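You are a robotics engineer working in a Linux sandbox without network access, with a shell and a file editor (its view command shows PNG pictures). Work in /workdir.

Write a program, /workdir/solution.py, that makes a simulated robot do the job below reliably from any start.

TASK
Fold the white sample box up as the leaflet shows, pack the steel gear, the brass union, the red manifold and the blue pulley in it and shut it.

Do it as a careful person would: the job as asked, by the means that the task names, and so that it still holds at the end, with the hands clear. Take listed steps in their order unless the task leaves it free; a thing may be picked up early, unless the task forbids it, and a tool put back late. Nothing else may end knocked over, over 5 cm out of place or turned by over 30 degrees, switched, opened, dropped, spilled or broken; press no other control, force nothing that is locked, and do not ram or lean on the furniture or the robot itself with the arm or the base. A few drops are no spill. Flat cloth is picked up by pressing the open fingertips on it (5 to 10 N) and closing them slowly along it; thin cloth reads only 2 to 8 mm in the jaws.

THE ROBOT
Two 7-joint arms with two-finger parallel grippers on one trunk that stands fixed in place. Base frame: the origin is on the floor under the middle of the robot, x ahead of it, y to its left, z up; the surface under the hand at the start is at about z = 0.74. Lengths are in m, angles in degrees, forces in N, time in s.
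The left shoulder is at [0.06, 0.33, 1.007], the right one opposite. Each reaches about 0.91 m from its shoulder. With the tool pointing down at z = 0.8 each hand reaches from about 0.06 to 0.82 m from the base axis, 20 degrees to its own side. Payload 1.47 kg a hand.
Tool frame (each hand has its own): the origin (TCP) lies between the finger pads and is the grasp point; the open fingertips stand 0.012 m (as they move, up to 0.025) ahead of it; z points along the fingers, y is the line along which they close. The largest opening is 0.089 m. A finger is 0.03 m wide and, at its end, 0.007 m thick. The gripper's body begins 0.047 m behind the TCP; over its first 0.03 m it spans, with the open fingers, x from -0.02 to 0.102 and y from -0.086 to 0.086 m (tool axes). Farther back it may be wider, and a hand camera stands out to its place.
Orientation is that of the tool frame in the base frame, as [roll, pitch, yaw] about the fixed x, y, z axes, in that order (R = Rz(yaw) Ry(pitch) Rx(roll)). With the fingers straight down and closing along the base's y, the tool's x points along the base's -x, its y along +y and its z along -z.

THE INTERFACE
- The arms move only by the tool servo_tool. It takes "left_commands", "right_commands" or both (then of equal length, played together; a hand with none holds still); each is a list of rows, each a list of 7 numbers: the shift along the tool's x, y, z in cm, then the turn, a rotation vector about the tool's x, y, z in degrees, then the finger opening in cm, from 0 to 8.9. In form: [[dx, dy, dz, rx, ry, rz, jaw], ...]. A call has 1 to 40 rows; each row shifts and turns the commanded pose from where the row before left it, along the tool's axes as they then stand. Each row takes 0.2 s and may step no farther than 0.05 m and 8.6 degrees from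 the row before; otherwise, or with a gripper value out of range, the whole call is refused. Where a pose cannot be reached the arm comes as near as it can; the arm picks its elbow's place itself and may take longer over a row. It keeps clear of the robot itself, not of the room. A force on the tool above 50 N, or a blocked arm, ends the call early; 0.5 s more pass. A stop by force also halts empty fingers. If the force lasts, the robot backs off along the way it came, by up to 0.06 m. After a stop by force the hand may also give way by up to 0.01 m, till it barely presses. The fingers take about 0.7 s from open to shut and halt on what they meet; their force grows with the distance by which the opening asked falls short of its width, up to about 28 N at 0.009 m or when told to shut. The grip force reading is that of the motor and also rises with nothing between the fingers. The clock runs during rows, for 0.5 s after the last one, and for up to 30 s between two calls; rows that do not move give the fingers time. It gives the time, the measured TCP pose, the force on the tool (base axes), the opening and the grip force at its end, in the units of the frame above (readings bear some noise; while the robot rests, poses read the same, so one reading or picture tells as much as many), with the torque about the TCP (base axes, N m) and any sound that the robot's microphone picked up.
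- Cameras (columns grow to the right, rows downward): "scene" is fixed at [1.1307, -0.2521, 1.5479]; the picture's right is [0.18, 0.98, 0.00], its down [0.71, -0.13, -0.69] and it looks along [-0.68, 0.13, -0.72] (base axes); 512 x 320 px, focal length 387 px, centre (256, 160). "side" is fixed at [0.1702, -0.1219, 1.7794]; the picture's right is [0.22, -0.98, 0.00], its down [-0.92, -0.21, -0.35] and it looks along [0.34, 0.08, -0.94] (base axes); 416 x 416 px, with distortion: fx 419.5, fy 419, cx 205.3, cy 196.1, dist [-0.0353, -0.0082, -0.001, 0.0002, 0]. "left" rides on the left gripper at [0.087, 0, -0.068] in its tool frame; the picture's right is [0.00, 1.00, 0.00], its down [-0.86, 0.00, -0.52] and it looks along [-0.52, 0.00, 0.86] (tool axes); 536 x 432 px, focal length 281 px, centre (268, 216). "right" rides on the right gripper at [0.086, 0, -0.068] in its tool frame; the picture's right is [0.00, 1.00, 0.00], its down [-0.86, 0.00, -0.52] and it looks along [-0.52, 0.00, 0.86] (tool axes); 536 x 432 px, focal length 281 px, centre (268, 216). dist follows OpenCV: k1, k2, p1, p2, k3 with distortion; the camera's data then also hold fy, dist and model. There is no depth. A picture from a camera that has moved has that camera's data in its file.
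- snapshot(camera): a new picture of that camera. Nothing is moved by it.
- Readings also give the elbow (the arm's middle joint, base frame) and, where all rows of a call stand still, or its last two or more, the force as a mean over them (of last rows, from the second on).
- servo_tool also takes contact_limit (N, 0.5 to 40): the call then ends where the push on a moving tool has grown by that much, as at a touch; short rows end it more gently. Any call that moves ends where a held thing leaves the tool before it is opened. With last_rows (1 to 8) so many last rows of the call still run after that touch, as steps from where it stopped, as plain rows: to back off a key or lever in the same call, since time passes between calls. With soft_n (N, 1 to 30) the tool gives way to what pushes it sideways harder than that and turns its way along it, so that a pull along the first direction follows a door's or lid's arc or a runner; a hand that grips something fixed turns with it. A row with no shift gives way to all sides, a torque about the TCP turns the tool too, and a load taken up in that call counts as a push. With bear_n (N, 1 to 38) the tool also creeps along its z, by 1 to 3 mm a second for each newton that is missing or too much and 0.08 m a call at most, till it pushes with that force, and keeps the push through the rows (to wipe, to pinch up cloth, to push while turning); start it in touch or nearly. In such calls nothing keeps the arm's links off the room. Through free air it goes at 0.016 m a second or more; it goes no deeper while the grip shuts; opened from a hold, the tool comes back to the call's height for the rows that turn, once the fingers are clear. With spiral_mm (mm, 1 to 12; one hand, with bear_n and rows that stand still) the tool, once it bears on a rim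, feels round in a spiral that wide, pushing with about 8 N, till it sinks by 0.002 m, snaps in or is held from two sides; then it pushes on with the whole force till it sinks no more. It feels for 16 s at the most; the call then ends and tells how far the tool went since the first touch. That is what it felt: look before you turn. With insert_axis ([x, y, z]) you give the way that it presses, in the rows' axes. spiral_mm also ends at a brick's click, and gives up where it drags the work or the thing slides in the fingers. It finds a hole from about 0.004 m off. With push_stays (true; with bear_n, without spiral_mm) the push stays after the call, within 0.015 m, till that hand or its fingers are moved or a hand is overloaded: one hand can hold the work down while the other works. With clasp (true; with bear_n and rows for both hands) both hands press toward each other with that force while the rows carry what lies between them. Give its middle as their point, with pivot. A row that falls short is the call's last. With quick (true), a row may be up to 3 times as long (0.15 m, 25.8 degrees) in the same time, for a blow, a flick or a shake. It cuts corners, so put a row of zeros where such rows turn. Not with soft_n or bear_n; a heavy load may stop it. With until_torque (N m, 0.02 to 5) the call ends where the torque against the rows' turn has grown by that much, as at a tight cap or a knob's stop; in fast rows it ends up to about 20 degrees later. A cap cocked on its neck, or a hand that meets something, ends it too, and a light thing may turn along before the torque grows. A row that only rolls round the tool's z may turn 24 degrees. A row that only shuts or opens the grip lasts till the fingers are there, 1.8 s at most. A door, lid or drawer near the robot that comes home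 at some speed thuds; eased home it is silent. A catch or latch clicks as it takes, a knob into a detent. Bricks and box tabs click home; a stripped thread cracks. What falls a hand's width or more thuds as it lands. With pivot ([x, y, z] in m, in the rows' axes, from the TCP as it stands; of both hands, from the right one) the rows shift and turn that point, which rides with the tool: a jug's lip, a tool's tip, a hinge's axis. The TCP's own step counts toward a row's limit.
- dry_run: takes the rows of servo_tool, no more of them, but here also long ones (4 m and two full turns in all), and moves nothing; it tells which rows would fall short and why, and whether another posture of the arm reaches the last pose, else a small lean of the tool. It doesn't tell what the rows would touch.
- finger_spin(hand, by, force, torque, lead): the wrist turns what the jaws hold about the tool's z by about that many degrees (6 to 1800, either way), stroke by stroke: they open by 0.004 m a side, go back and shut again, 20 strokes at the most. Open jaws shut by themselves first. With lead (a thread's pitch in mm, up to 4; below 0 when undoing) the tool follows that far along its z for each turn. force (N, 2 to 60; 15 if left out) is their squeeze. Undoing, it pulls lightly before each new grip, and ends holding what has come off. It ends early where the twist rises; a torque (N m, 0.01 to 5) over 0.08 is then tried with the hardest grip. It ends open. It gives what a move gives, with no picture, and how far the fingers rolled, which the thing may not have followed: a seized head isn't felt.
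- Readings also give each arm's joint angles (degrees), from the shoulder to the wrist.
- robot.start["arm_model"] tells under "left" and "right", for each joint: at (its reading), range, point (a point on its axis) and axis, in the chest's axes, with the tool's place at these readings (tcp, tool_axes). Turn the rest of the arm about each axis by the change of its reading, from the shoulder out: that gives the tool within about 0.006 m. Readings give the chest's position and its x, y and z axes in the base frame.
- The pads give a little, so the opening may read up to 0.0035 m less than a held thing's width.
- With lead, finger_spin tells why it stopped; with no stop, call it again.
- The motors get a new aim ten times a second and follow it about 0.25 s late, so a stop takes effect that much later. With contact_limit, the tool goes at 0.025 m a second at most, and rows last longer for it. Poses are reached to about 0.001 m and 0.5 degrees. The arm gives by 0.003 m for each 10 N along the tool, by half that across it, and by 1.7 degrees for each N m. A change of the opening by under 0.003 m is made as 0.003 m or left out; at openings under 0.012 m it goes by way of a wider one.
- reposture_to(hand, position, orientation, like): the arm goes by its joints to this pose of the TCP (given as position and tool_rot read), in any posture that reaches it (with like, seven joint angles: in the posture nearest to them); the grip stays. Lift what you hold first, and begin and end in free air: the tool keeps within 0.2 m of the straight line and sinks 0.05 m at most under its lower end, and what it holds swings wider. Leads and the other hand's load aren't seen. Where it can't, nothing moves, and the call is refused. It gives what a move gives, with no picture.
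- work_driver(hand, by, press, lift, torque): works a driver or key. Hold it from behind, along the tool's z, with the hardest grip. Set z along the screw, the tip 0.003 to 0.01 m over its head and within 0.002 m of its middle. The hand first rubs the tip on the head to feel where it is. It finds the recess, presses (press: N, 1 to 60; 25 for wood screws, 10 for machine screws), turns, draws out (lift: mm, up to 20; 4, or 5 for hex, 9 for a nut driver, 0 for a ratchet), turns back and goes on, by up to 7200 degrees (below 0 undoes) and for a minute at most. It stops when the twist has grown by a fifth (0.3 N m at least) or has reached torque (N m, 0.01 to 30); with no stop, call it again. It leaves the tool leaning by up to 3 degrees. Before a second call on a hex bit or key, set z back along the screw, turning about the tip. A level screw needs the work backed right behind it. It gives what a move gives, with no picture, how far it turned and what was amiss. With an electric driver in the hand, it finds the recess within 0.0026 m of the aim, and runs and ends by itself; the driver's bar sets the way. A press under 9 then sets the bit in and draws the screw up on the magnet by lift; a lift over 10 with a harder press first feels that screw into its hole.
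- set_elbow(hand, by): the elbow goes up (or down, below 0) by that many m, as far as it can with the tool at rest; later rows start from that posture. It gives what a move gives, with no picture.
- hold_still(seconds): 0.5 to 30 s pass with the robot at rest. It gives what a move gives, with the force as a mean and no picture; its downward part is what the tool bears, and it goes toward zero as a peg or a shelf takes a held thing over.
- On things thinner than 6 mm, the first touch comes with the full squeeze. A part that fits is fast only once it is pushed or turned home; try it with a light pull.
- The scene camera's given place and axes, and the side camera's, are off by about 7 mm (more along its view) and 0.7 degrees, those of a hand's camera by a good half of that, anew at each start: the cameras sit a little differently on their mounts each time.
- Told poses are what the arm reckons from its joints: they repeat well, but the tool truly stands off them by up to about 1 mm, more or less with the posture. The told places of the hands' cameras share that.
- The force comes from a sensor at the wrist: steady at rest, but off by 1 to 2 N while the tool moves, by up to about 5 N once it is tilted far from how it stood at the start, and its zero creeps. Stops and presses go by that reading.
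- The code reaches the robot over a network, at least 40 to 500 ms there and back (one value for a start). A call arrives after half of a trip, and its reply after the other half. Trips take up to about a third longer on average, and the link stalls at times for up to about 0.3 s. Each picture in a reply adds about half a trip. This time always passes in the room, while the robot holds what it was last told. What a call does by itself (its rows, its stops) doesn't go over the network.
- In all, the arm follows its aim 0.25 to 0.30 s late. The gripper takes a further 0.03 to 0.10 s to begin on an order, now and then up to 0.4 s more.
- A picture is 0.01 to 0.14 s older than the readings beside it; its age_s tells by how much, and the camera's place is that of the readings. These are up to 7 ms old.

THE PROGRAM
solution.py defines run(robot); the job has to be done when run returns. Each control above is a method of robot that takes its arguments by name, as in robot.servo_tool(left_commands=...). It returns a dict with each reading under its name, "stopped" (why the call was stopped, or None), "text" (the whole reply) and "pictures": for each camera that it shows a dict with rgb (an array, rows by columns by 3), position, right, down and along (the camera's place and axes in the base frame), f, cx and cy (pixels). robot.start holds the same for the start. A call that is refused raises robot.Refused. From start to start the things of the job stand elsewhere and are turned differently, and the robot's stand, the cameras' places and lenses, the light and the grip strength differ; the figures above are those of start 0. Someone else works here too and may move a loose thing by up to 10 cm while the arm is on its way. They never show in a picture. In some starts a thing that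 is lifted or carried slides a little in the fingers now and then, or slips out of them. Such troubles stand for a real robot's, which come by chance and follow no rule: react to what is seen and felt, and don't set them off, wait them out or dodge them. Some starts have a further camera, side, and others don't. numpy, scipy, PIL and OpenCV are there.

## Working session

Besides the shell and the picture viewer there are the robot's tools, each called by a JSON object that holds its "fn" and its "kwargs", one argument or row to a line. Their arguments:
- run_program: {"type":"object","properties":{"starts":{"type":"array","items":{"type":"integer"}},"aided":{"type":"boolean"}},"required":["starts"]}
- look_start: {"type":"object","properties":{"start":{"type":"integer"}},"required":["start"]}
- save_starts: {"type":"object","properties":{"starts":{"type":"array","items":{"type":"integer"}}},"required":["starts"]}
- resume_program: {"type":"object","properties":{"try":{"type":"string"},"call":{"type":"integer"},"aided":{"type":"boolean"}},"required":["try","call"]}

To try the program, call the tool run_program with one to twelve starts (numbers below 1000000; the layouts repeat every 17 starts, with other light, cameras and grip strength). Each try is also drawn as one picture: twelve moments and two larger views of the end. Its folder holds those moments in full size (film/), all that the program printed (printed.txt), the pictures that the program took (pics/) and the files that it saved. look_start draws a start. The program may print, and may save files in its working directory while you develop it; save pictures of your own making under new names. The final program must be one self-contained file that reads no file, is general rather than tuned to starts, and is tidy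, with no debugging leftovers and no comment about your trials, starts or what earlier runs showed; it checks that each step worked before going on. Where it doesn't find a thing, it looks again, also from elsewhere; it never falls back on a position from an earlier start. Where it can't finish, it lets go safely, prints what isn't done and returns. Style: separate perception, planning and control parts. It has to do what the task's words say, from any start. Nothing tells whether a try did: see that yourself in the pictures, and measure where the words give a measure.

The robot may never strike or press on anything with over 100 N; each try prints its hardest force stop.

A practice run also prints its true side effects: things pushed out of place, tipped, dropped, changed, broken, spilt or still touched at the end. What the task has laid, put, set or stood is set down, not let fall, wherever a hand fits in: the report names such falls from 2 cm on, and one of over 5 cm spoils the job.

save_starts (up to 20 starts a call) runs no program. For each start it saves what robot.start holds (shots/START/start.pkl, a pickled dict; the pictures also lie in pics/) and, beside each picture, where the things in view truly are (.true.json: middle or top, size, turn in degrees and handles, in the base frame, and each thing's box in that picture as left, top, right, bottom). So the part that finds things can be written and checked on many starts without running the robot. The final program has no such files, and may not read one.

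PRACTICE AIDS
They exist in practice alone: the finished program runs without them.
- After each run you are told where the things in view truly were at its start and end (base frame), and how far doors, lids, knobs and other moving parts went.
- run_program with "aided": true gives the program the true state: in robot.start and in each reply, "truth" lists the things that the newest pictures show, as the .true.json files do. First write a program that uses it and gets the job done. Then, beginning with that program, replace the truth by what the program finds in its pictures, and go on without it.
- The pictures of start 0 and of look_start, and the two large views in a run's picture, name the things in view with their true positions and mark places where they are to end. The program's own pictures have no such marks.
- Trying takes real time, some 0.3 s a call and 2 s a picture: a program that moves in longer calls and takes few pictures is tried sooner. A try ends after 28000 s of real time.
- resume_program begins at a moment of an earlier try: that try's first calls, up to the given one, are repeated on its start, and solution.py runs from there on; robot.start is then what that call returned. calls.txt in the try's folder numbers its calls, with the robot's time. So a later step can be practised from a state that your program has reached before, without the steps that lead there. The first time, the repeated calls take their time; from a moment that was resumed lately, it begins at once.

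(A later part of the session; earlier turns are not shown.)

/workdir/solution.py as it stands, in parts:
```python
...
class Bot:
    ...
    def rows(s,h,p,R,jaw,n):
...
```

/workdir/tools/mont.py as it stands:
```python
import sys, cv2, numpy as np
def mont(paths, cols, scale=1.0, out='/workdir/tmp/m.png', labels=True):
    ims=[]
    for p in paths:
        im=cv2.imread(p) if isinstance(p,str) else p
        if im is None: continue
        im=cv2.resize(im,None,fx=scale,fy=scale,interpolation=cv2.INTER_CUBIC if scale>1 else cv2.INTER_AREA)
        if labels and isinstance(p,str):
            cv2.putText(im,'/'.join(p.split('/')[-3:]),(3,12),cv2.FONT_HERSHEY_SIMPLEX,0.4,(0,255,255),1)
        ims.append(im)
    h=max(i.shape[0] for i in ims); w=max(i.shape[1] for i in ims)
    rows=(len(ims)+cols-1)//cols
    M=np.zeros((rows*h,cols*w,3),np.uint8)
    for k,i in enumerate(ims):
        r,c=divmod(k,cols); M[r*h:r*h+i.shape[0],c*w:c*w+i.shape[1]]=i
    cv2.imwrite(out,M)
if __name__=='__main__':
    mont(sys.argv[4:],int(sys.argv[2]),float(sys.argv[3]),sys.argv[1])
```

```bash
cd /workdir; cut -c1-420 runs/004_start0/printed.txt | grep -v -E "chest|elbow|torque|finger_force" | head -120;  python3 - <<'EOF'
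import cv2,glob,sys
sys.path.insert(0,'tools')
from mont import mont
ps=sorted(glob.glob('runs/004_start0/pics/*left.png'))
mont(ps[1:],3,1.15,'tmp/m.png')
EOF
```

```text
time: 3.4
left_position: [0.4627, 0.0193, 0.9976]
left_tool_rot: [180.0, 0.0, 180.0]
left_ft_force: [-0.2, -0.2, 0.0]
left_width: 0.0887
left_joint angles: [24.5, 6.5, 13.9, 104.3, -1.7, 69.4, -141.1]
right_position: [0.4995, -0.2495, 0.9292]
right_tool_rot: [179.7, 0.2, 0.0]
right_ft_force: [-0.1, 0.2, -0.1]
right_width: 0.0887
right_joint angles: [2.0, -1.7, 8.4, 125.3, 0.1, 56.7, 10.4]
time: 7.0
left_position: [0.4998, 0.0998, 0.9499]
left_tool_rot: [-179.9, 58.7, 90.1]
left_ft_force: [0.4, 1.2, 0.4]
left_width: 0.0887
left_joint angles: [-25.3, 37.2, 32.2, 100.6, -130.3, -57.3, -120.8]
right_position: [0.4998, -0.2498, 0.9296]
right_tool_rot: [179.8, 0.2, -0.2]
right_ft_force: [0.1, 0.0, -0.1]
right_width: 0.0887
right_joint angles: [1.9, -1.8, 8.4, 125.3, 0.1, 56.6, 10.4]
time: 8.7
left_position: [0.4998, 0.0, 0.9305]
left_tool_rot: [-179.7, 59.2, 90.3]
left_ft_force: [0.0, 1.1, 0.1]
left_width: 0.0887
left_joint angles: [-14.6, 41.9, 33.8, 97.6, -126.8, -47.4, -118.3]
right_position: [0.4997, -0.2502, 0.9296]
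right_tool_rot: [179.8, 0.2, -0.2]
right_ft_force: [0.1, -0.1, 0.0]
right_width: 0.0887
right_joint angles: [1.9, -1.8, 8.4, 125.3, 0.1, 56.6, 10.4]
left joints allow a turn about the tool's z of: [90.0, -300.0]
time: 12.3
left_position: [0.5, 0.0001, 0.9306]
left_tool_rot: [-179.7, 59.2, 90.3]
left_ft_force: [0.0, 0.8, 0.1]
left_width: 0.0887
left_joint angles: [-14.6, 41.9, 33.8, 97.6, -126.8, -47.4, -118.3]
right_position: [0.5, -0.2502, 0.9299]
right_tool_rot: [-179.8, 0.2, -90.0]
right_ft_force: [0.1, 0.2, 0.0]
right_width: 0.0887
right_joint angles: [0.6, -2.0, 9.5, 125.7, 0.6, 56.1, 99.9]
right joints allow a turn about the tool's z of: [70.0, -270.0]
shut t 14.1 | l p[0.5, 0.0001, 0.9306] r[-179.7, 59.2, 90.3] F[0.2, 1.0, 0.1] w0.0887 | r p[0.4999, -0.25, 0.9298] r[-179.8, 0.2, -89.9] F[0.0, 0.1, 0.0] w0.0 
above t 21.2 | l p[0.4999, 0.0001, 0.9306] r[-179.7, 59.2, 90.3] F[0.0, 0.8, 0.4] w0.0887 | r p[0.4998, -0.2503, 0.7997] r[-179.9, 0.1, 0.0] F[-0.1, -0.1, 0.0] w0.0 
time: 23.8
left_position: [0.5, 0.0001, 0.9306]
left_tool_rot: [-179.7, 59.2, 90.3]
left_ft_force: [-0.2, 0.7, 0.1]
left_width: 0.0887
left_joint angles: [-14.6, 41.9, 33.8, 97.6, -126.8, -47.4, -118.3]
right_position: [0.5004, -0.2489, 0.764]
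right_tool_rot: [-180.0, 0.1, 0.0]
right_ft_force: [0.0, -0.1, 0.0]
right_width: 0.0
right_joint angles: [-0.5, 17.4, 10.4, 133.5, -6.2, 29.5, 14.9]
right joints allow a turn about the tool's z of: [210.0, -230.0]
stopped in row 2 (right hand): the force on the tool changed by as much as was asked; the commanded pose now lies on the row's line, as far along as the tool got
still t 24.9 | r p[0.5004, -0.2489, 0.7639] r[-180.0, 0.0, 0.0] F[0.0, -0.1, 0.0] w0.0 
still t 26.0 | r p[0.5004, -0.2489, 0.7639] r[-180.0, 0.0, 0.0] F[0.0, -0.1, -0.1] w0.0 
still t 27.1 | r p[0.5004, -0.2489, 0.764] r[-180.0, 0.0, 0.0] F[0.1, -0.1, -0.2] w0.0 
down 1mm t 28.4 | r p[0.5006, -0.2494, 0.7639] r[-179.9, 0.0, 0.0] F[-0.6, 0.6, 2.6] w0.0 
down 1mm t 29.8 | r p[0.5006, -0.2494, 0.7639] r[-179.9, 0.0, 0.0] F[-1.7, 0.5, 5.0] w0.0 
down 1mm t 31.1 | r p[0.5006, -0.2494, 0.7639] r[180.0, 0.0, 0.0] F[-2.6, 0.3, 7.3] w0.0 
down 1mm t 32.4 | r p[0.5006, -0.2494, 0.7639] r[180.0, 0.0, 0.0] F[-3.7, 0.0, 9.5] w0.0 
still t 33.6 | r p[0.5006, -0.2494, 0.7639] r[180.0, 0.0, 0.0] F[-3.8, 0.0, 9.4] w0.0 
still t 34.7 | r p[0.5006, -0.2494, 0.7639] r[180.0, 0.0, 0.0] F[-3.8, 0.0, 9.5] w0.0 
still t 35.8 | r p[0.5006, -0.2494, 0.7639] r[180.0, 0.0, 0.0] F[-3.7, -0.1, 9.4] w0.0 
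hold t 37.5 | r p[0.5006, -0.2494, 0.7639] r[180.0, 0.0, 0.0] F[-3.7, 0.1, 9.5] w0.0 
up 1mm t 38.8 | r p[0.5006, -0.2494, 0.7639] r[180.0, 0.0, 0.0] F[-2.6, 0.2, 7.3] w0.0 
up 1mm t 40.2 | r p[0.5006, -0.2494, 0.7639] r[-179.9, 0.0, 0.0] F[-1.6, 0.5, 4.9] w0.0 
up 1mm t 41.5 | r p[0.5006, -0.2494, 0.7639] r[-179.9, 0.0, 0.0] F[-0.6, 0.6, 2.7] w0.0 
up 1mm t 42.8 | r p[0.5002, -0.2496, 0.7642] r[-180.0, 0.0, 0.0] F[0.2, -0.2, 0.2] w0.0 
up 1mm t 44.1 | r p[0.5003, -0.2496, 0.7653] r[-179.9, 0.0, 0.0] F[0.0, 0.1, -0.1] w0.0 
up 1mm t 45.5 | r p[0.5004, -0.2494, 0.7659] r[-179.9, 0.0, 0.0] F[-0.1, -0.1, -0.2] w0.0 
['white sample box', 'steel gear', 'white sample box inside', 'brass union', 'red manifold', 'blue pulley', 'white sample box inner wall', 'white sample box right front ear', 'white sample box wall top', 'white sample box front wall', 'white sample box right side', 'white sample box back wall', 'white sample box right back ear', 'white sample box left front ear', 'white sample box left side', 'white sample box left b
{'stopped': None, 'text': 'every row is in reach', 'every row is in reach': '', 'truth': [{'name': 'white sample box', 'centre': [0.447, 0.0, 0.741], 'size': [0.183, 0.193, 0.003], 'yaw': -10.0, 'tilt': 0, 'foot_top_z': [0.74, 0.743]}, {'name': 'steel gear', 'centre': [0.616, -0.354, 0.748], 'size': [0.047, 0.047, 0.016], 'yaw': -10.0, 'tilt': 0, 'foot_top_z': [0.74, 0.756]}, {'name': 'white sample box inside', 'top'
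```

View /workdir/tmp/m.png

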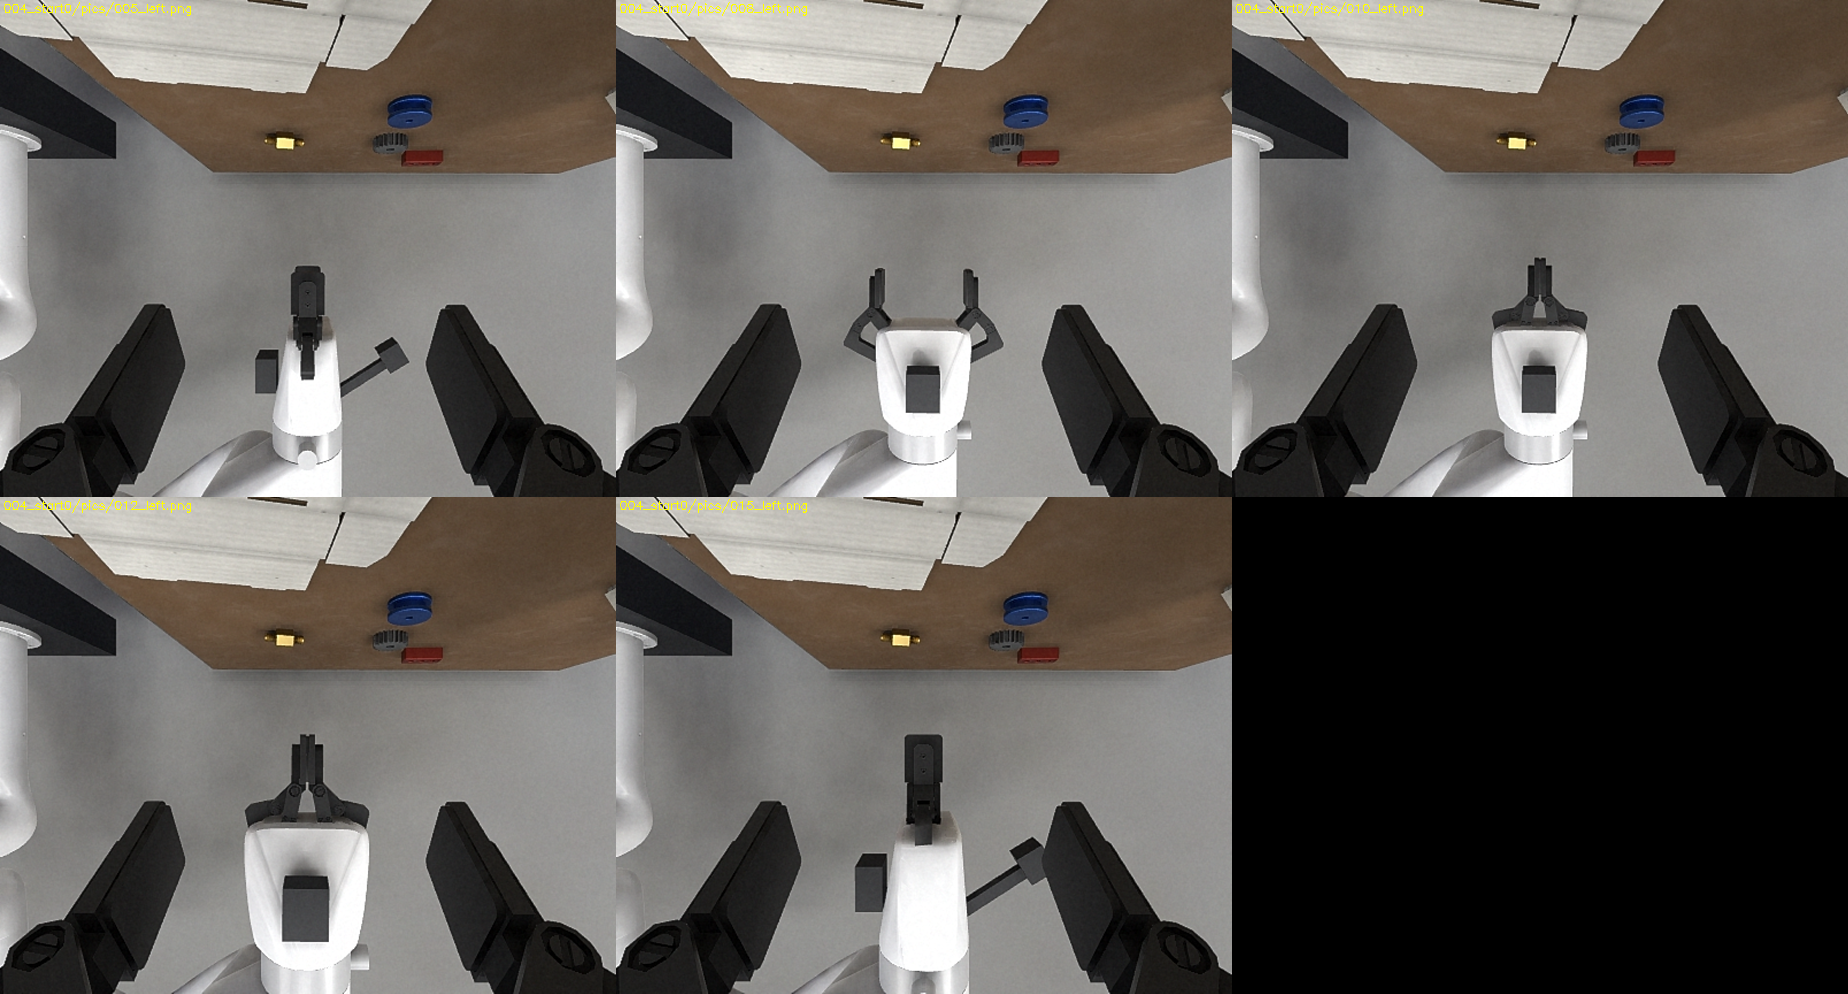

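```bash
cd /workdir && python3 - <<'EOF'
import cv2,json,numpy as np,sys
sys.path.insert(0,'tools')
from mont import mont
def rect(n,C,e1,e2):
    im=cv2.imread(f'runs/004_start0/pics/{n}_left.png'); c=json.load(open(f'runs/004_start0/pics/{n}_left.json'))
    s=3000
    A,B=np.meshgrid(np.arange(-0.1,0.11,1/s),np.arange(-0.04,0.2,1/s))
    P=np.array(C)+A[...,None]*np.array(e1)+B[...,None]*np.array(e2)-np.array(c['position'])
    z=P@c['along']; u=c['cx']+c['f']*(P@c['right'])/z; v=c['cy']+c['f']*(P@c['down'])/z
    o=cv2.remap(im,(u-0.5).astype('f4'),(v-0.5).astype('f4'),cv2.INTER_CUBIC)
    o=(255*(o/255.)**0.6).astype('u1')
    for y in np.arange(-0.04,0.2,0.02):
        k=int((y+0.04)*s); cv2.line(o,(0,k),(700,k),(0,200,0),1); cv2.putText(o,'%.0f'%(y*1000),(0,k),0,0.5,(0,0,255))
    for x in np.arange(-0.1,0.11,0.02):
        k=int((x+0.1)*s); cv2.line(o,(k,0),(k,800),(0,200,0),1); cv2.putText(o,'%.0f'%(x*1000),(k,12),0,0.5,(0,0,255))
    return o
mont([rect('008',[0.5,-0.25,0.93],[1,0,0],[0,0,1]),rect('012',[0.5,-0.16,0.91],[1,0,0],[0,0,1]),rect('015',[0.5,-0.17,0.91],[1,0,0],[0,0,1])],3,1,'tmp/m.png')
EOF
```

```text
(no output)
```

View /workdir/tmp/m.png

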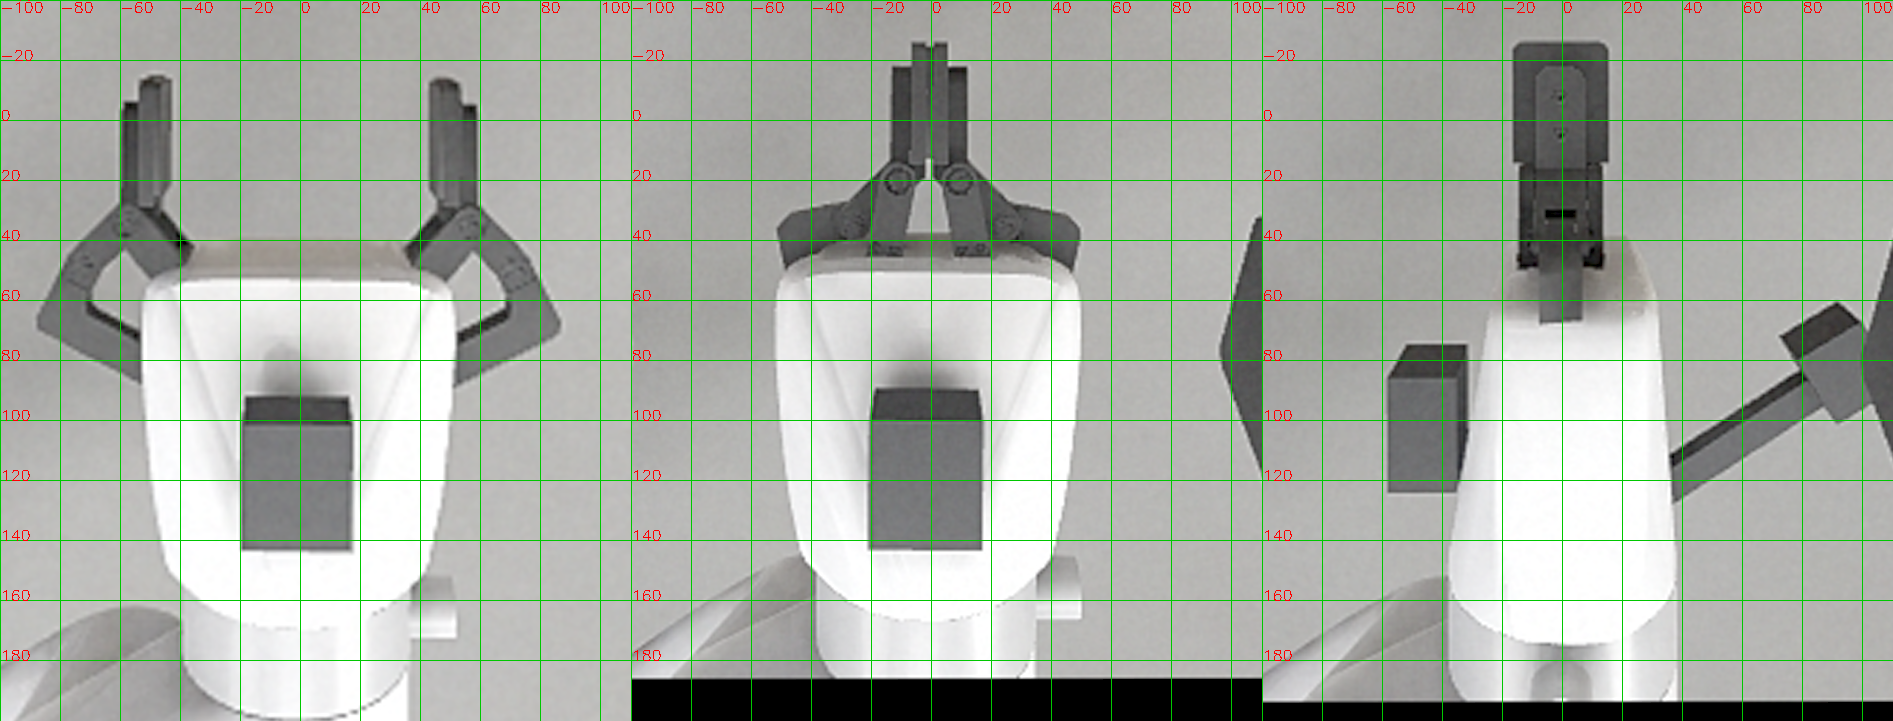

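```bash
cd /workdir && cat > lib1.py <<'EOF'
import numpy as np, cv2, pickle
from scipy.spatial.transform import Rotation as Rot, Slerp
np.set_printoptions(precision=4,suppress=True,linewidth=200)
HANDS=('left','right')
def rot_of(r): return Rot.from_euler('xyz', r, degrees=True).as_matrix()
def rpy_of(R): return [float(x) for x in Rot.from_matrix(R).as_euler('xyz', degrees=True)]
def rv(axis, deg):
    a=np.array(axis,float); return Rot.from_rotvec(a/np.linalg.norm(a)*np.radians(deg)).as_matrix()
X,Y,Z=np.eye(3)
V=lambda *a:np.array(a,float)
sin=lambda a:np.sin(np.radians(a)); cos=lambda a:np.cos(np.radians(a))
def down(heading): return rv(Z,heading)@rv(X,180)
def lean(heading,toward,tilt): return rv([-sin(toward),cos(toward),0],tilt)@down(heading)
def tipz(w): return 0.0591+0.055*np.sqrt(1-((w/2-0.009)/0.055)**2)+0.061-0.15
class Bot:
    def __init__(s,robot):
        s.r=robot; s.last=robot.start
        s.jaw={h:min(0.089,s.last[h+'_width']) for h in HANDS}
        s.cmd={h:s.pose(h) for h in HANDS}
        s.frame()
    def truth(s): return {t['name'].replace('white sample box ',''):t for t in s.last['truth']}
    def frame(s):
        T=s.truth(); b=T['white sample box']; c=np.array(b['centre']); a=b['yaw']
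        ref={'back wall':(0,0.0967),'front wall':(0,-0.0967),'right side':(0.0915,0),'left side':(-0.0915,0)}
        A=[np.zeros(2)];B=[c[:2]]
        for n,q in ref.items():
            if n in T: A.append(q);B.append(T[n]['pivot'][:2])
        A=np.array(A);B=np.array(B);a0=A-A.mean(0);b0=B-B.mean(0)
        if len(A)>3:
            a=0.5*a+0.5*np.degrees(np.arctan2((a0[:,0]*b0[:,1]-a0[:,1]*b0[:,0]).sum(),(a0*b0).sum()))
        s.B=rv(Z,a); s.c=np.r_[B.mean(0)-s.B[:2,:2]@A.mean(0),0.74]; s.yaw=a
    def W(s,p): return s.c+s.B@np.array(p,float)
    def T(s,p,R,jaw=0.0,at=(0,0,0)):
        """pose with the tool point 'at' (from the middle of the tips) at box point p"""
        R=s.B@R
        return (s.W(p)-R@(np.array(at,float)+[0,0,tipz(jaw)]),R,jaw)
    def pose(s,h): return np.array(s.last[h+'_position']),rot_of(s.last[h+'_tool_rot'])
    def tip(s,h,at=(0,0,0)):
        p,R=s.pose(h); return s.B.T@(p+R@(np.array(at,float)+[0,0,tipz(s.last[h+'_width'])])-s.c)
    def go(s,step=0.03,turn=7,settle=0,**kw):
        goals={h:kw.pop(h) for h in HANDS if h in kw}
        goals={h:(g if isinstance(g,list) else [g]) for h,g in goals.items()}
        K=max(len(g) for g in goals.values()); rows={h:[] for h in goals}
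        for k in range(K):
            n=1
            for h,g in goals.items():
                p,R,j=g[min(k,len(g)-1)]; p0,R0=s.cmd[h]
                n=max(n,int(np.ceil(np.linalg.norm(p-p0)/step)),int(np.ceil(np.degrees(Rot.from_matrix(R0.T@R).magnitude())/turn)))
            for h,g in goals.items():
                p,R,j=g[min(k,len(g)-1)]; p0,R0=s.cmd[h]
                dr=Rot.from_matrix(R0.T@R).as_rotvec(); Rc=R0
                for i in range(n):
                    rows[h].append([float(x) for x in [*(Rc.T@(p-p0)/n*100),*np.degrees(dr/n),100*(s.jaw[h]+(j-s.jaw[h])*(i+1)/n)]])
                    Rc=Rc@Rot.from_rotvec(dr/n).as_matrix()
                s.cmd[h]=(p,R); s.jaw[h]=j
        for h in rows: rows[h]+=[[0,0,0,0,0,0,100*s.jaw[h]]]*settle
        N=len(next(iter(rows.values())))
        for i in range(0,N,40):
            s.last=s.r.servo_tool(**{h+'_commands':r[i:i+40] for h,r in rows.items()},**kw)
            if s.last['stopped']: break
        if s.last['stopped'] or 'bear_n' in kw or 'soft_n' in kw:
            for h in goals: s.cmd[h]=s.pose(h)
        return s.last
    def rel(s,h,d,**kw):
        p,R=s.cmd[h]; return s.go(**{h:(p+s.B@np.array(d,float),R,s.jaw[h])},**kw)
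    def axis(s,h,d): return [float(x) for x in s.cmd[h][1].T@s.B@np.array(d,float)]
    def press(s,h,f=15):
        return s.rel(h,[0,0,0],settle=6,bear_n=f,insert_axis=s.axis(h,-Z),push_stays=True)
    def rep(s,h,g,like=None):
        kw={} if like is None else dict(like=like)
        s.last=s.r.reposture_to(hand=h,position=[float(x) for x in g[0]],orientation=rpy_of(g[1]),**kw); s.cmd[h]=g[:2]; return s.last
    def grip(s,h,w):
        s.jaw[h]=w; return s.rel(h,[0,0,0])
    def snap(s,*cams):
        for c in cams: r=s.r.snapshot(camera=c)
        s.last=dict(s.last,truth=r.get('truth'))
        return r['pictures'][c]
    def show(s,tag,hs=HANDS):
        r=s.last; T=s.truth(); b=T.get('white sample box',{})
        ab=lambda n:''.join(w[0] for w in n.split()).upper()+('f' if 'flap' in n else '')
        print(tag,'t',r['time'],*[f"|{h[0]} {(s.tip(h)*1000).round(1)} F{(s.B.T@r[h+'_ft_force']).round(1)} w{r[h+'_width']*1000:.0f}" for h in hs],'|',b.get('centre'),b.get('yaw'),b.get('tilt'),' '.join(f"{ab(n)}={t['now']:.0f}" for n,t in sorted(T.items()) if abs(t.get('now',0))>0.5),'STOP '+r['stopped'][:70] if r['stopped'] else '',*[l for l in r['text'].split('\n') if 'sound' in l or 'heard' in l or 'short' in l])
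EOF
cat > exp.py <<'EOF'
def run(robot):
    b=Bot(robot); T=b.T
    RH=lean(90,90,20); RF=down(-90)
    b.rep('right',T([0.155,-0.04,0.15],RF),like=[30,0,0,100,0,90,120])
    b.rep('left',T([-0.02,0.05,0.15],RH),like=[30,0,0,100,0,90,120]); print(b.last['text'])
    b.go(left=T([-0.02,0.05,0.02],RH),right=T([0.156,-0.04,0.01],RF)); b.show('above')
    b.rel('left',[0,0,-0.02],contact_limit=3); b.show('touch')
    b.press('left',15); b.show('press'); print(b.last['text'].split('\n')[-1])
    b.rel('right',[0,0,-0.015],contact_limit=2); b.show('table')
    b.rel('right',[0,0,0.0003],settle=2); b.show('table')
    b.snap('right')
    b.rel('right',[-0.012,0,0],contact_limit=2,step=0.002); b.show('edge')
    b.rel('right',[-0.0007,0,0],settle=2); b.show('preload')
    p0=b.cmd['right'][0]; a0=0
    for a in [2,4,7,10,15,20,30,40,50,60]:
        b.rel('right',[0.051*(cos(a)-cos(a0)),0,0.051*(sin(a)-sin(a0))],settle=2); a0=a; b.show('a%d'%a)
        if a in(10,40): b.snap('right')
    b.snap('right','scene')
EOF
cat lib1.py exp.py > solution.py
```

```text
(no output)
```

{"fn": "run_program", "kwargs": {
  "starts": [0],
  "aided": true
}}

```text
start 0: the program ran to its end; ended at 35 s after 24 calls; force stops 0; side effects: sample box is still touched; picture: runs/005_start0/film.png
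truly, at the start (base frame, m): white sample box middle [0.447, 0.0, 0.741], turned -10.0 degrees; steel gear middle [0.616, -0.354, 0.748], turned -10.0 degrees; white sample box inside top [0.447, 0.002, 0.743], turned -10.0 degrees; brass union middle [0.467, -0.336, 0.751], turned -12.0 degrees; red manifold middle [0.684, -0.426, 0.749], turned 4.0 degrees; blue pulley middle [0.608, -0.245, 0.749], turned -15.0 degrees; white sample box back wall middle [0.467, 0.121, 0.741], turned to -0.0 degrees (shut 90.0, open 0.0); white sample box right side middle [0.562, -0.02, 0.741], turned to 0.0 degrees (shut 90.0, open 0.0); white sample box left side middle [0.331, 0.02, 0.741], turned to 0.0 degrees (shut 90.0, open 0.0); white sample box front wall middle [0.426, -0.12, 0.741], turned to -0.0 degrees (shut 90.0, open 0.0); white sample box right back ear middle [0.583, 0.1, 0.741], turned to 0.0 degrees (shut 90.0, open 0.0); white sample box left back ear middle [0.352, 0.14, 0.741], turned to 0.0 degrees (shut 90.0, open 0.0); white sample box wall top middle [0.421, -0.149, 0.741], turned to -0.0 degrees (shut 90.0, open 0.0); white sample box right front ear middle [0.541, -0.14, 0.741], turned to -0.0 degrees (shut 90.0, open 0.0); white sample box left front ear middle [0.311, -0.1, 0.741], turned to -0.0 degrees (shut 90.0, open 0.0); white sample box inner wall middle [0.416, -0.177, 0.741], turned to -0.0 degrees (shut 90.0, open 0.0)
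truly, at the end (base frame, m): white sample box middle [0.448, 0.0, 0.741], turned -10.0 degrees; steel gear middle [0.616, -0.354, 0.748], turned -10.0 degrees; white sample box inside top [0.449, 0.001, 0.743], turned -10.0 degrees; brass union middle [0.467, -0.336, 0.751], turned -12.0 degrees; red manifold middle [0.684, -0.426, 0.749], turned 4.0 degrees; blue pulley middle [0.608, -0.245, 0.749], turned -15.0 degrees; white sample box back wall middle [0.469, 0.12, 0.741], turned to 0.0 degrees (shut 90.0, open 0.0); white sample box right side middle [0.564, -0.021, 0.741], turned to 0.0 degrees (shut 90.0, open 0.0); white sample box right front ear middle [0.543, -0.141, 0.742], turned to 0.0 degrees (shut 90.0, open 0.0); white sample box left side middle [0.333, 0.02, 0.742], turned to 0.0 degrees (shut 90.0, open 0.0); white sample box left back ear middle [0.354, 0.14, 0.742], turned to 0.0 degrees (shut 90.0, open 0.0); white sample box right back ear middle [0.585, 0.099, 0.742], turned to 0.0 degrees (shut 90.0, open 0.0); white sample box front wall middle [0.427, -0.121, 0.742], turned to -0.0 degrees (shut 90.0, open 0.0); white sample box wall top middle [0.422, -0.149, 0.742], turned to -0.0 degrees (shut 90.0, open 0.0); white sample box lid middle [0.49, 0.235, 0.742], turned to -0.0 degrees (shut 90.0, open 0.0); white sample box inner wall middle [0.417, -0.177, 0.742], turned to -0.0 degrees (shut 90.0, open 0.0)
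truly, parts that move: white sample box back wall turns from 90 (shut) to 0 (open) degrees: -0 at the start, -0 to -0 on the way, 0 at the end; white sample box right side turns from 90 (shut) to 0 (open) degrees: 0 at the start, 0 to 0 on the way, 0 at the end; white sample box left side turns from 90 (shut) to 0 (open) degrees: 0 at the start, 0 to 0 on the way, 0 at the end; white sample box front wall turns from 90 (shut) to 0 (open) degrees: -0 at the start, -0 to -0 on the way, -0 at the end; white sample box right back ear turns from 90 (shut) to 0 (open) degrees: 0 at the start, 0 to 0 on the way, 0 at the end; white sample box left back ear turns from 90 (shut) to 0 (open) degrees: 0 at the start, 0 to 0 on the way, 0 at the end; white sample box wall top turns from 90 (shut) to 0 (open) degrees: -0 at the start, -0 to -0 on the way, -0 at the end; white sample box right front ear turns from 90 (shut) to 0 (open) degrees: -0 at the start, -0 to -0 on the way, 0 at the end
3 |l [-19.7  49.9  20. ] F[0.4 0.4 0. ] w0 |r [156.4 -40.1  10.5] F[-0.   0.2  0. ] w0 | [0.447, 0.0, 0.741] -10.0 0  
touch t 11.8 |l [-19.8  50.    8.1] F[0.2 0.6 0.8] w0 |r [156.2 -40.2   9.9] F[0.1 0.2 0. ] w0 | [0.447, 0.0, 0.741] -10.0 0  STOP stopped in row 1 (left hand): the force on the tool changed by as much
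press t 14.0 |l [-19.5  49.7   7.7] F[-4.9  2.2 14.1] w0 |r [156.  -40.1  10.1] F[ 0.1  0.3 -0.1] w0 | [0.448, 0.0, 0.741] -10.0 0  
chest axes: [[1.0, 0.0, 0.0003], [0.0, 1.0, 0.0], [-0.0003, 0.0, 1.0]]
table t 15.5 |l [-19.4  49.6   7.7] F[-5.2  1.9 13.8] w0 |r [156.2 -39.8  -0.3] F[0.1 0.  0.3] w0 | [0.448, 0.0, 0.741] -10.0 0  STOP stopped in row 1 (right hand): the force on the tool changed by as muc
table t 16.9 |l [-19.3  49.7   7.7] F[-5.  2. 14.] w0 |r [156.2 -39.8  -0.1] F[0.2 0.  0. ] w0 | [0.448, 0.0, 0.741] -10.0 0  
edge t 19.0 |l [-19.1  49.5   7.8] F[-3.6  1.2 15. ] w0 |r [149.  -39.6   1.4] F[-1.5 -0.6  2.8] w0 | [0.448, 0.0, 0.741] -10.0 0  STOP stopped in row 6 (right hand): the force on the tool changed by as muc
preload t 20.3 |l [-19.1  49.6   7.8] F[-3.9  0.8 15.2] w0 |r [149.1 -39.6   1.3] F[0.5 0.8 2.5] w0 | [0.448, 0.0, 0.741] -10.0 0  
a2 t 21.7 |l [-19.1  49.6   7.8] F[-3.8  0.8 15. ] w0 |r [148.7 -40.3   2. ] F[0.  0.9 1.4] w0 | [0.448, 0.0, 0.741] -10.0 0  
a4 t 23.0 |l [-19.   49.6   7.8] F[-3.8  0.8 15.4] w0 |r [148.2 -40.4   3.3] F[ 0.2  0.1 -0.2] w0 | [0.448, 0.0, 0.741] -10.0 0  
a7 t 24.4 |l [-19.   49.5   7.8] F[-3.7  0.8 15.1] w0 |r [148.1 -40.5   6.2] F[-0.   0.1 -0.1] w0 | [0.448, 0.0, 0.741] -10.0 0  
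a10 t 25.7 |l [-18.9  49.5   7.8] F[-3.7  0.6 15.1] w0 |r [148.  -40.3   8.9] F[ 0.1  0.  -0.2] w0 | [0.448, 0.0, 0.741] -10.0 0  
a15 t 27.3 |l [-18.8  49.5   7.8] F[-3.6  0.7 14.9] w0 |r [147.  -40.   13.1] F[-0.   0.1 -0.4] w0 | [0.448, 0.0, 0.741] -10.0 0  
a20 t 28.6 |l [-18.8  49.5   7.8] F[-3.4  0.4 14.9] w0 |r [145.5 -40.3  17.1] F[ 0.1  0.1 -0.2] w0 | [0.448, 0.0, 0.741] -10.0 0  
a30 t 30.0 |l [-18.8  49.5   7.8] F[-3.   0.7 14.9] w0 |r [142.2 -40.1  25.5] F[ 0.1  0.  -0.2] w0 | [0.448, 0.0, 0.741] -10.0 0  
a40 t 31.3 |l [-18.7  49.6   7.8] F[-3.   0.6 14.8] w0 |r [136.9 -40.5  32.6] F[-0.   0.1 -0.1] w0 | [0.448, 0.0, 0.741] -10.0 0  
a50 t 32.9 |l [-18.7  49.5   7.8] F[-3.2  0.9 15.1] w0 |r [130.7 -40.5  38.5] F[-0.   0.1 -0.1] w0 | [0.448, 0.0, 0.741] -10.0 0  
a60 t 34.2 |l [-18.6  49.5   7.8] F[-3.1  0.5 14.5] w0 |r [123.5 -40.7  43.9] F[ 0.1  0.1 -0.4] w0 | [0.448, 0.0, 0.741] -10.0 0
```

```bash
cd /workdir && cat > exp.py <<'EOF'
def run(robot):
    b=Bot(robot); T=b.T
    RH=lean(90,90,20); RF=lean(-90,0,6); J=0.07; A=(0,-J/2,0)
    b.rep('right',T([0.155,-0.04,0.15],RF,J,A),like=[30,0,0,100,0,90,120])
    b.rep('left',T([-0.02,0.05,0.15],RH),like=[30,0,0,100,0,90,120])
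    b.go(left=T([-0.02,0.05,0.02],RH),right=T([0.150,-0.04,0.01],RF,J,A)); b.show('above')
    b.rel('left',[0,0,-0.02],contact_limit=3); b.show('touch')
    b.press('left',15); b.show('press')
    b.rel('right',[0,0,-0.015],contact_limit=2); b.show('table')
    b.rel('right',[0,0,0.0003],settle=2); b.show('table')
    b.snap('right')
    b.rel('right',[-0.012,0,0],contact_limit=2,step=0.002); b.show('edge')
    b.rel('right',[-0.0007,0,0],settle=2); b.show('preload')
    p0=b.cmd['right'][0]; a0=0
    for a in [2,4,7,10,15,20,30,40,50,60]:
        b.rel('right',[0.051*(cos(a)-cos(a0)),0,0.051*(sin(a)-sin(a0))],settle=2); a0=a; b.show('a%d'%a)
        if a in(10,40): b.snap('right')
    b.snap('right','scene')
EOF
cat lib1.py exp.py > solution.py
```

```text
(no output)
```

{"fn": "run_program", "kwargs": {
  "starts": [0],
  "aided": true
}}

```text
start 0: the program ran to its end; ended at 35 s after 24 calls; force stops 0; side effects: sample box is still touched; picture: runs/006_start0/film.png
truly, at the start (base frame, m): white sample box middle [0.447, 0.0, 0.741], turned -10.0 degrees; steel gear middle [0.616, -0.354, 0.748], turned -10.0 degrees; white sample box inside top [0.447, 0.002, 0.743], turned -10.0 degrees; brass union middle [0.467, -0.336, 0.751], turned -12.0 degrees; red manifold middle [0.684, -0.426, 0.749], turned 4.0 degrees; blue pulley middle [0.608, -0.245, 0.749], turned -15.0 degrees; white sample box back wall middle [0.467, 0.121, 0.741], turned to -0.0 degrees (shut 90.0, open 0.0); white sample box right side middle [0.562, -0.02, 0.741], turned to 0.0 degrees (shut 90.0, open 0.0); white sample box left side middle [0.331, 0.02, 0.741], turned to 0.0 degrees (shut 90.0, open 0.0); white sample box front wall middle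 [0.426, -0.12, 0.741], turned to -0.0 degrees (shut 90.0, open 0.0); white sample box right back ear middle [0.583, 0.1, 0.741], turned to 0.0 degrees (shut 90.0, open 0.0); white sample box left back ear middle [0.352, 0.14, 0.741], turned to 0.0 degrees (shut 90.0, open 0.0); white sample box wall top middle [0.421, -0.149, 0.741], turned to -0.0 degrees (shut 90.0, open 0.0); white sample box right front ear middle [0.541, -0.14, 0.741], turned to -0.0 degrees (shut 90.0, open 0.0); white sample box left front ear middle [0.311, -0.1, 0.741], turned to -0.0 degrees (shut 90.0, open 0.0); white sample box inner wall middle [0.416, -0.177, 0.741], turned to -0.0 degrees (shut 90.0, open 0.0)
truly, at the end (base frame, m): white sample box middle [0.448, -0.001, 0.741], turned -10.0 degrees; steel gear middle [0.616, -0.354, 0.748], turned -10.0 degrees; white sample box inside top [0.449, 0.001, 0.743], turned -10.0 degrees; brass union middle [0.467, -0.336, 0.751], turned -12.0 degrees; red manifold middle [0.684, -0.426, 0.749], turned 4.0 degrees; blue pulley middle [0.608, -0.245, 0.749], turned -15.0 degrees; white sample box back wall middle [0.47, 0.12, 0.741], turned to 0.0 degrees (shut 90.0, open 0.0); white sample box right side middle [0.564, -0.021, 0.742], turned to 0.0 degrees (shut 90.0, open 0.0); white sample box right front ear middle [0.542, -0.142, 0.742], turned to 0.0 degrees (shut 90.0, open 0.0); white sample box left side middle [0.333, 0.02, 0.742], turned to 0.0 degrees (shut 90.0, open 0.0); white sample box left back ear middle [0.354, 0.139, 0.742], turned to 0.0 degrees (shut 90.0, open 0.0); white sample box front wall middle [0.427, -0.121, 0.742], turned to -0.0 degrees (shut 90.0, open 0.0); white sample box right back ear middle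 [0.585, 0.099, 0.742], turned to 0.0 degrees (shut 90.0, open 0.0); white sample box wall top middle [0.422, -0.15, 0.742], turned to -0.0 degrees (shut 90.0, open 0.0); white sample box inner wall middle [0.417, -0.178, 0.742], turned to -0.0 degrees (shut 90.0, open 0.0); white sample box lid middle [0.49, 0.235, 0.742], turned to -0.0 degrees (shut 90.0, open 0.0)
truly, parts that move: white sample box back wall turns from 90 (shut) to 0 (open) degrees: -0 at the start, -0 to -0 on the way, 0 at the end; white sample box right side turns from 90 (shut) to 0 (open) degrees: 0 at the start, 0 to 0.6 on the way, 0 at the end; white sample box left side turns from 90 (shut) to 0 (open) degrees: 0 at the start, 0 to 0 on the way, 0 at the end; white sample box front wall turns from 90 (shut) to 0 (open) degrees: -0 at the start, -0 to -0 on the way, -0 at the end; white sample box right back ear turns from 90 (shut) to 0 (open) degrees: 0 at the start, 0 to 0 on the way, 0 at the end; white sample box left back ear turns from 90 (shut) to 0 (open) degrees: 0 at the start, 0 to 0 on the way, 0 at the end; white sample box wall top turns from 90 (shut) to 0 (open) degrees: -0 at the start, -0 to -0 on the way, -0 at the end; white sample box right front ear turns from 90 (shut) to 0 (open) degrees: -0 at the start, -0 to -0 on the way, 0 at the end
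bove t 10.0 |l [-20.1  50.6  20.3] F[0.3 0.2 0.3] w0 |r [114.6 -40.1  13.1] F[-0.2  0.4  0.1] w70 | [0.447, 0.0, 0.741] -10.0 0  
touch t 11.6 |l [-19.9  50.2   8.1] F[-0.2  0.6  0.5] w0 |r [114.8 -40.   13.3] F[0. 0. 0.] w70 | [0.447, 0.0, 0.741] -10.0 0  STOP stopped in row 1 (left hand): the force on the tool changed by as much
press t 13.8 |l [-19.5  50.    7.9] F[-5.1  2.3 14.8] w0 |r [114.6 -40.   13.5] F[-0.   0.1  0.1] w70 | [0.448, 0.0, 0.741] -10.0 0  
table t 15.3 |l [-19.4  50.    7.9] F[-4.6  2.3 15.2] w0 |r [114.6 -39.7   4.1] F[-0.2 -0.1  0.4] w70 | [0.448, 0.0, 0.741] -10.0 0  STOP stopped in row 1 (right hand): the force on the tool changed by as muc
table t 16.6 |l [-19.4  49.9   7.9] F[-4.4  1.7 14.8] w0 |r [114.8 -39.8   4.1] F[-0.3  0.   0.5] w70 | [0.448, 0.0, 0.741] -10.0 0  
edge t 18.8 |l [-19.2  49.8   7.9] F[-4.3  1.6 14.9] w0 |r [108.5 -40.5   4.6] F[ 0.9 -0.3  0.1] w70 | [0.448, 0.0, 0.741] -10.0 0 RS=1 STOP stopped in row 6 (right hand): the force on the tool changed by as muc
preload t 20.1 |l [-19.2  49.8   7.9] F[-4.3  1.7 14.9] w0 |r [108.6 -40.5   4.6] F[ 0.8 -0.3 -0.1] w70 | [0.448, 0.0, 0.741] -10.0 0 RS=1 
a2 t 21.4 |l [-19.1  49.7   7.9] F[-4.1  1.7 14.8] w0 |r [108.2 -39.2   6. ] F[-0.1  0.2  0.4] w70 | [0.448, 0.0, 0.741] -10.0 0  
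a4 t 22.8 |l [-19.1  49.7   7.9] F[-4.   1.3 14.5] w0 |r [107.8 -39.6   7.3] F[ 0.2  0.  -0.1] w70 | [0.448, 0.0, 0.741] -10.0 0  
a7 t 24.1 |l [-19.   49.7   7.9] F[-3.9  1.9 14.7] w0 |r [107.4 -40.   10.4] F[-0.1 -0.  -0.1] w70 | [0.448, 0.0, 0.741] -10.0 0  
a10 t 25.5 |l [-18.9  49.7   7.9] F[-3.6  1.7 14.6] w0 |r [107.  -39.9  13.1] F[-0.1  0.1 -0.2] w70 | [0.448, -0.001, 0.741] -10.0 0  
a15 t 27.0 |l [-18.9  49.7   7.9] F[-3.9  1.5 14.6] w0 |r [105.9 -40.3  17.1] F[-0.1 -0.  -0.2] w70 | [0.448, -0.001, 0.741] -10.0 0  
a20 t 28.4 |l [-18.6  49.6   7.8] F[-3.7  1.5 14.5] w0 |r [104.6 -40.3  21.5] F[ 0.   0.  -0.2] w70 | [0.448, -0.001, 0.741] -10.0 0  
a30 t 29.7 |l [-18.6  49.6   7.8] F[-3.4  1.3 14.6] w0 |r [100.8 -39.6  29.5] F[ 0.   0.  -0.3] w70 | [0.448, -0.001, 0.741] -10.0 0  
a40 t 31.1 |l [-18.5  49.5   7.8] F[-3.3  1.3 14.2] w0 |r [ 95.8 -39.7  37.1] F[-0.   0.1 -0.1] w70 | [0.448, -0.001, 0.741] -10.0 0  
a50 t 32.6 |l [-18.5  49.5   7.8] F[-3.2  1.2 14.3] w0 |r [ 89.8 -39.6  43.3] F[-0.2  0.1 -0.2] w70 | [0.448, -0.001, 0.741] -10.0 0  
a60 t 34.0 |l [-18.4  49.5   7.8] F[-3.3  1.5 14.1] w0 |r [ 82.6 -40.1  48.3] F[-0.1  0.1 -0.2] w70 | [0.448, -0.001, 0.741] -10.0 0
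```

```bash
cd /workdir && ls runs/006_start0/pics runs/006_start0/film; python3 tools/mont.py tmp/m.png 2 1.7 $(ls runs/006_start0/pics/*right.png | sed -n 2,3p); cat > exp.py <<'EOF'
def run(robot):
    b=Bot(robot); T=b.T
    RH=lean(90,90,20); RF=lean(-90,0,4); J=0.07; A=(0,-J/2,0)
    b.rep('right',T([0.155,-0.04,0.15],RF,J,A),like=[30,0,0,100,0,90,120])
    b.rep('left',T([-0.02,0.05,0.15],RH),like=[30,0,0,100,0,90,120])
    b.go(left=T([-0.02,0.05,0.02],RH),right=T([0.150,-0.04,0.01],RF,J,A)); b.show('above')
    b.rel('left',[0,0,-0.02],contact_limit=3); b.show('touch')
    b.press('left',20); b.show('press')
    b.rel('right',[0,0,-0.015],contact_limit=2); b.show('table')
    b.rel('right',[0,0,-0.0003],settle=2); b.show('table')
    b.rel('right',[-0.012,0,0],contact_limit=3,step=0.002); b.show('edge')
    for k in range(4):
        b.rel('right',[-0.0007,0,0],settle=2); b.show('preload')
        if (b.B.T@b.last['right_ft_force'])[0]>5: break
    b.snap('right')
    p0=b.cmd['right'][0]; a0=0
    for a in [1,2,4,7,10,15,20,30,40,50,60]:
        b.rel('right',[0.051*(cos(a)-cos(a0)),0,0.051*(sin(a)-sin(a0))],settle=2); a0=a; b.show('a%d'%a)
        if a in(10,40): b.snap('right')
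    b.snap('right','scene')
EOF
cat lib1.py exp.py > solution.py
```

```text
runs/006_start0/film:
00_0s.png
01_8s.png
02_8s.png
03_14s.png
04_20s.png
05_20s.png
06_25s.png
07_25s.png
08_31s.png
09_35s.png
10_35s.png
11_35s.png

runs/006_start0/pics:
000_left.json
000_left.png
000_right.json
000_right.png
000_scene.json
000_scene.png
000_side.json
000_side.png
010_right.json
010_right.png
019_right.json
019_right.png
025_right.json
025_right.png
028_right.json
028_right.png
029_scene.json
029_scene.png
```

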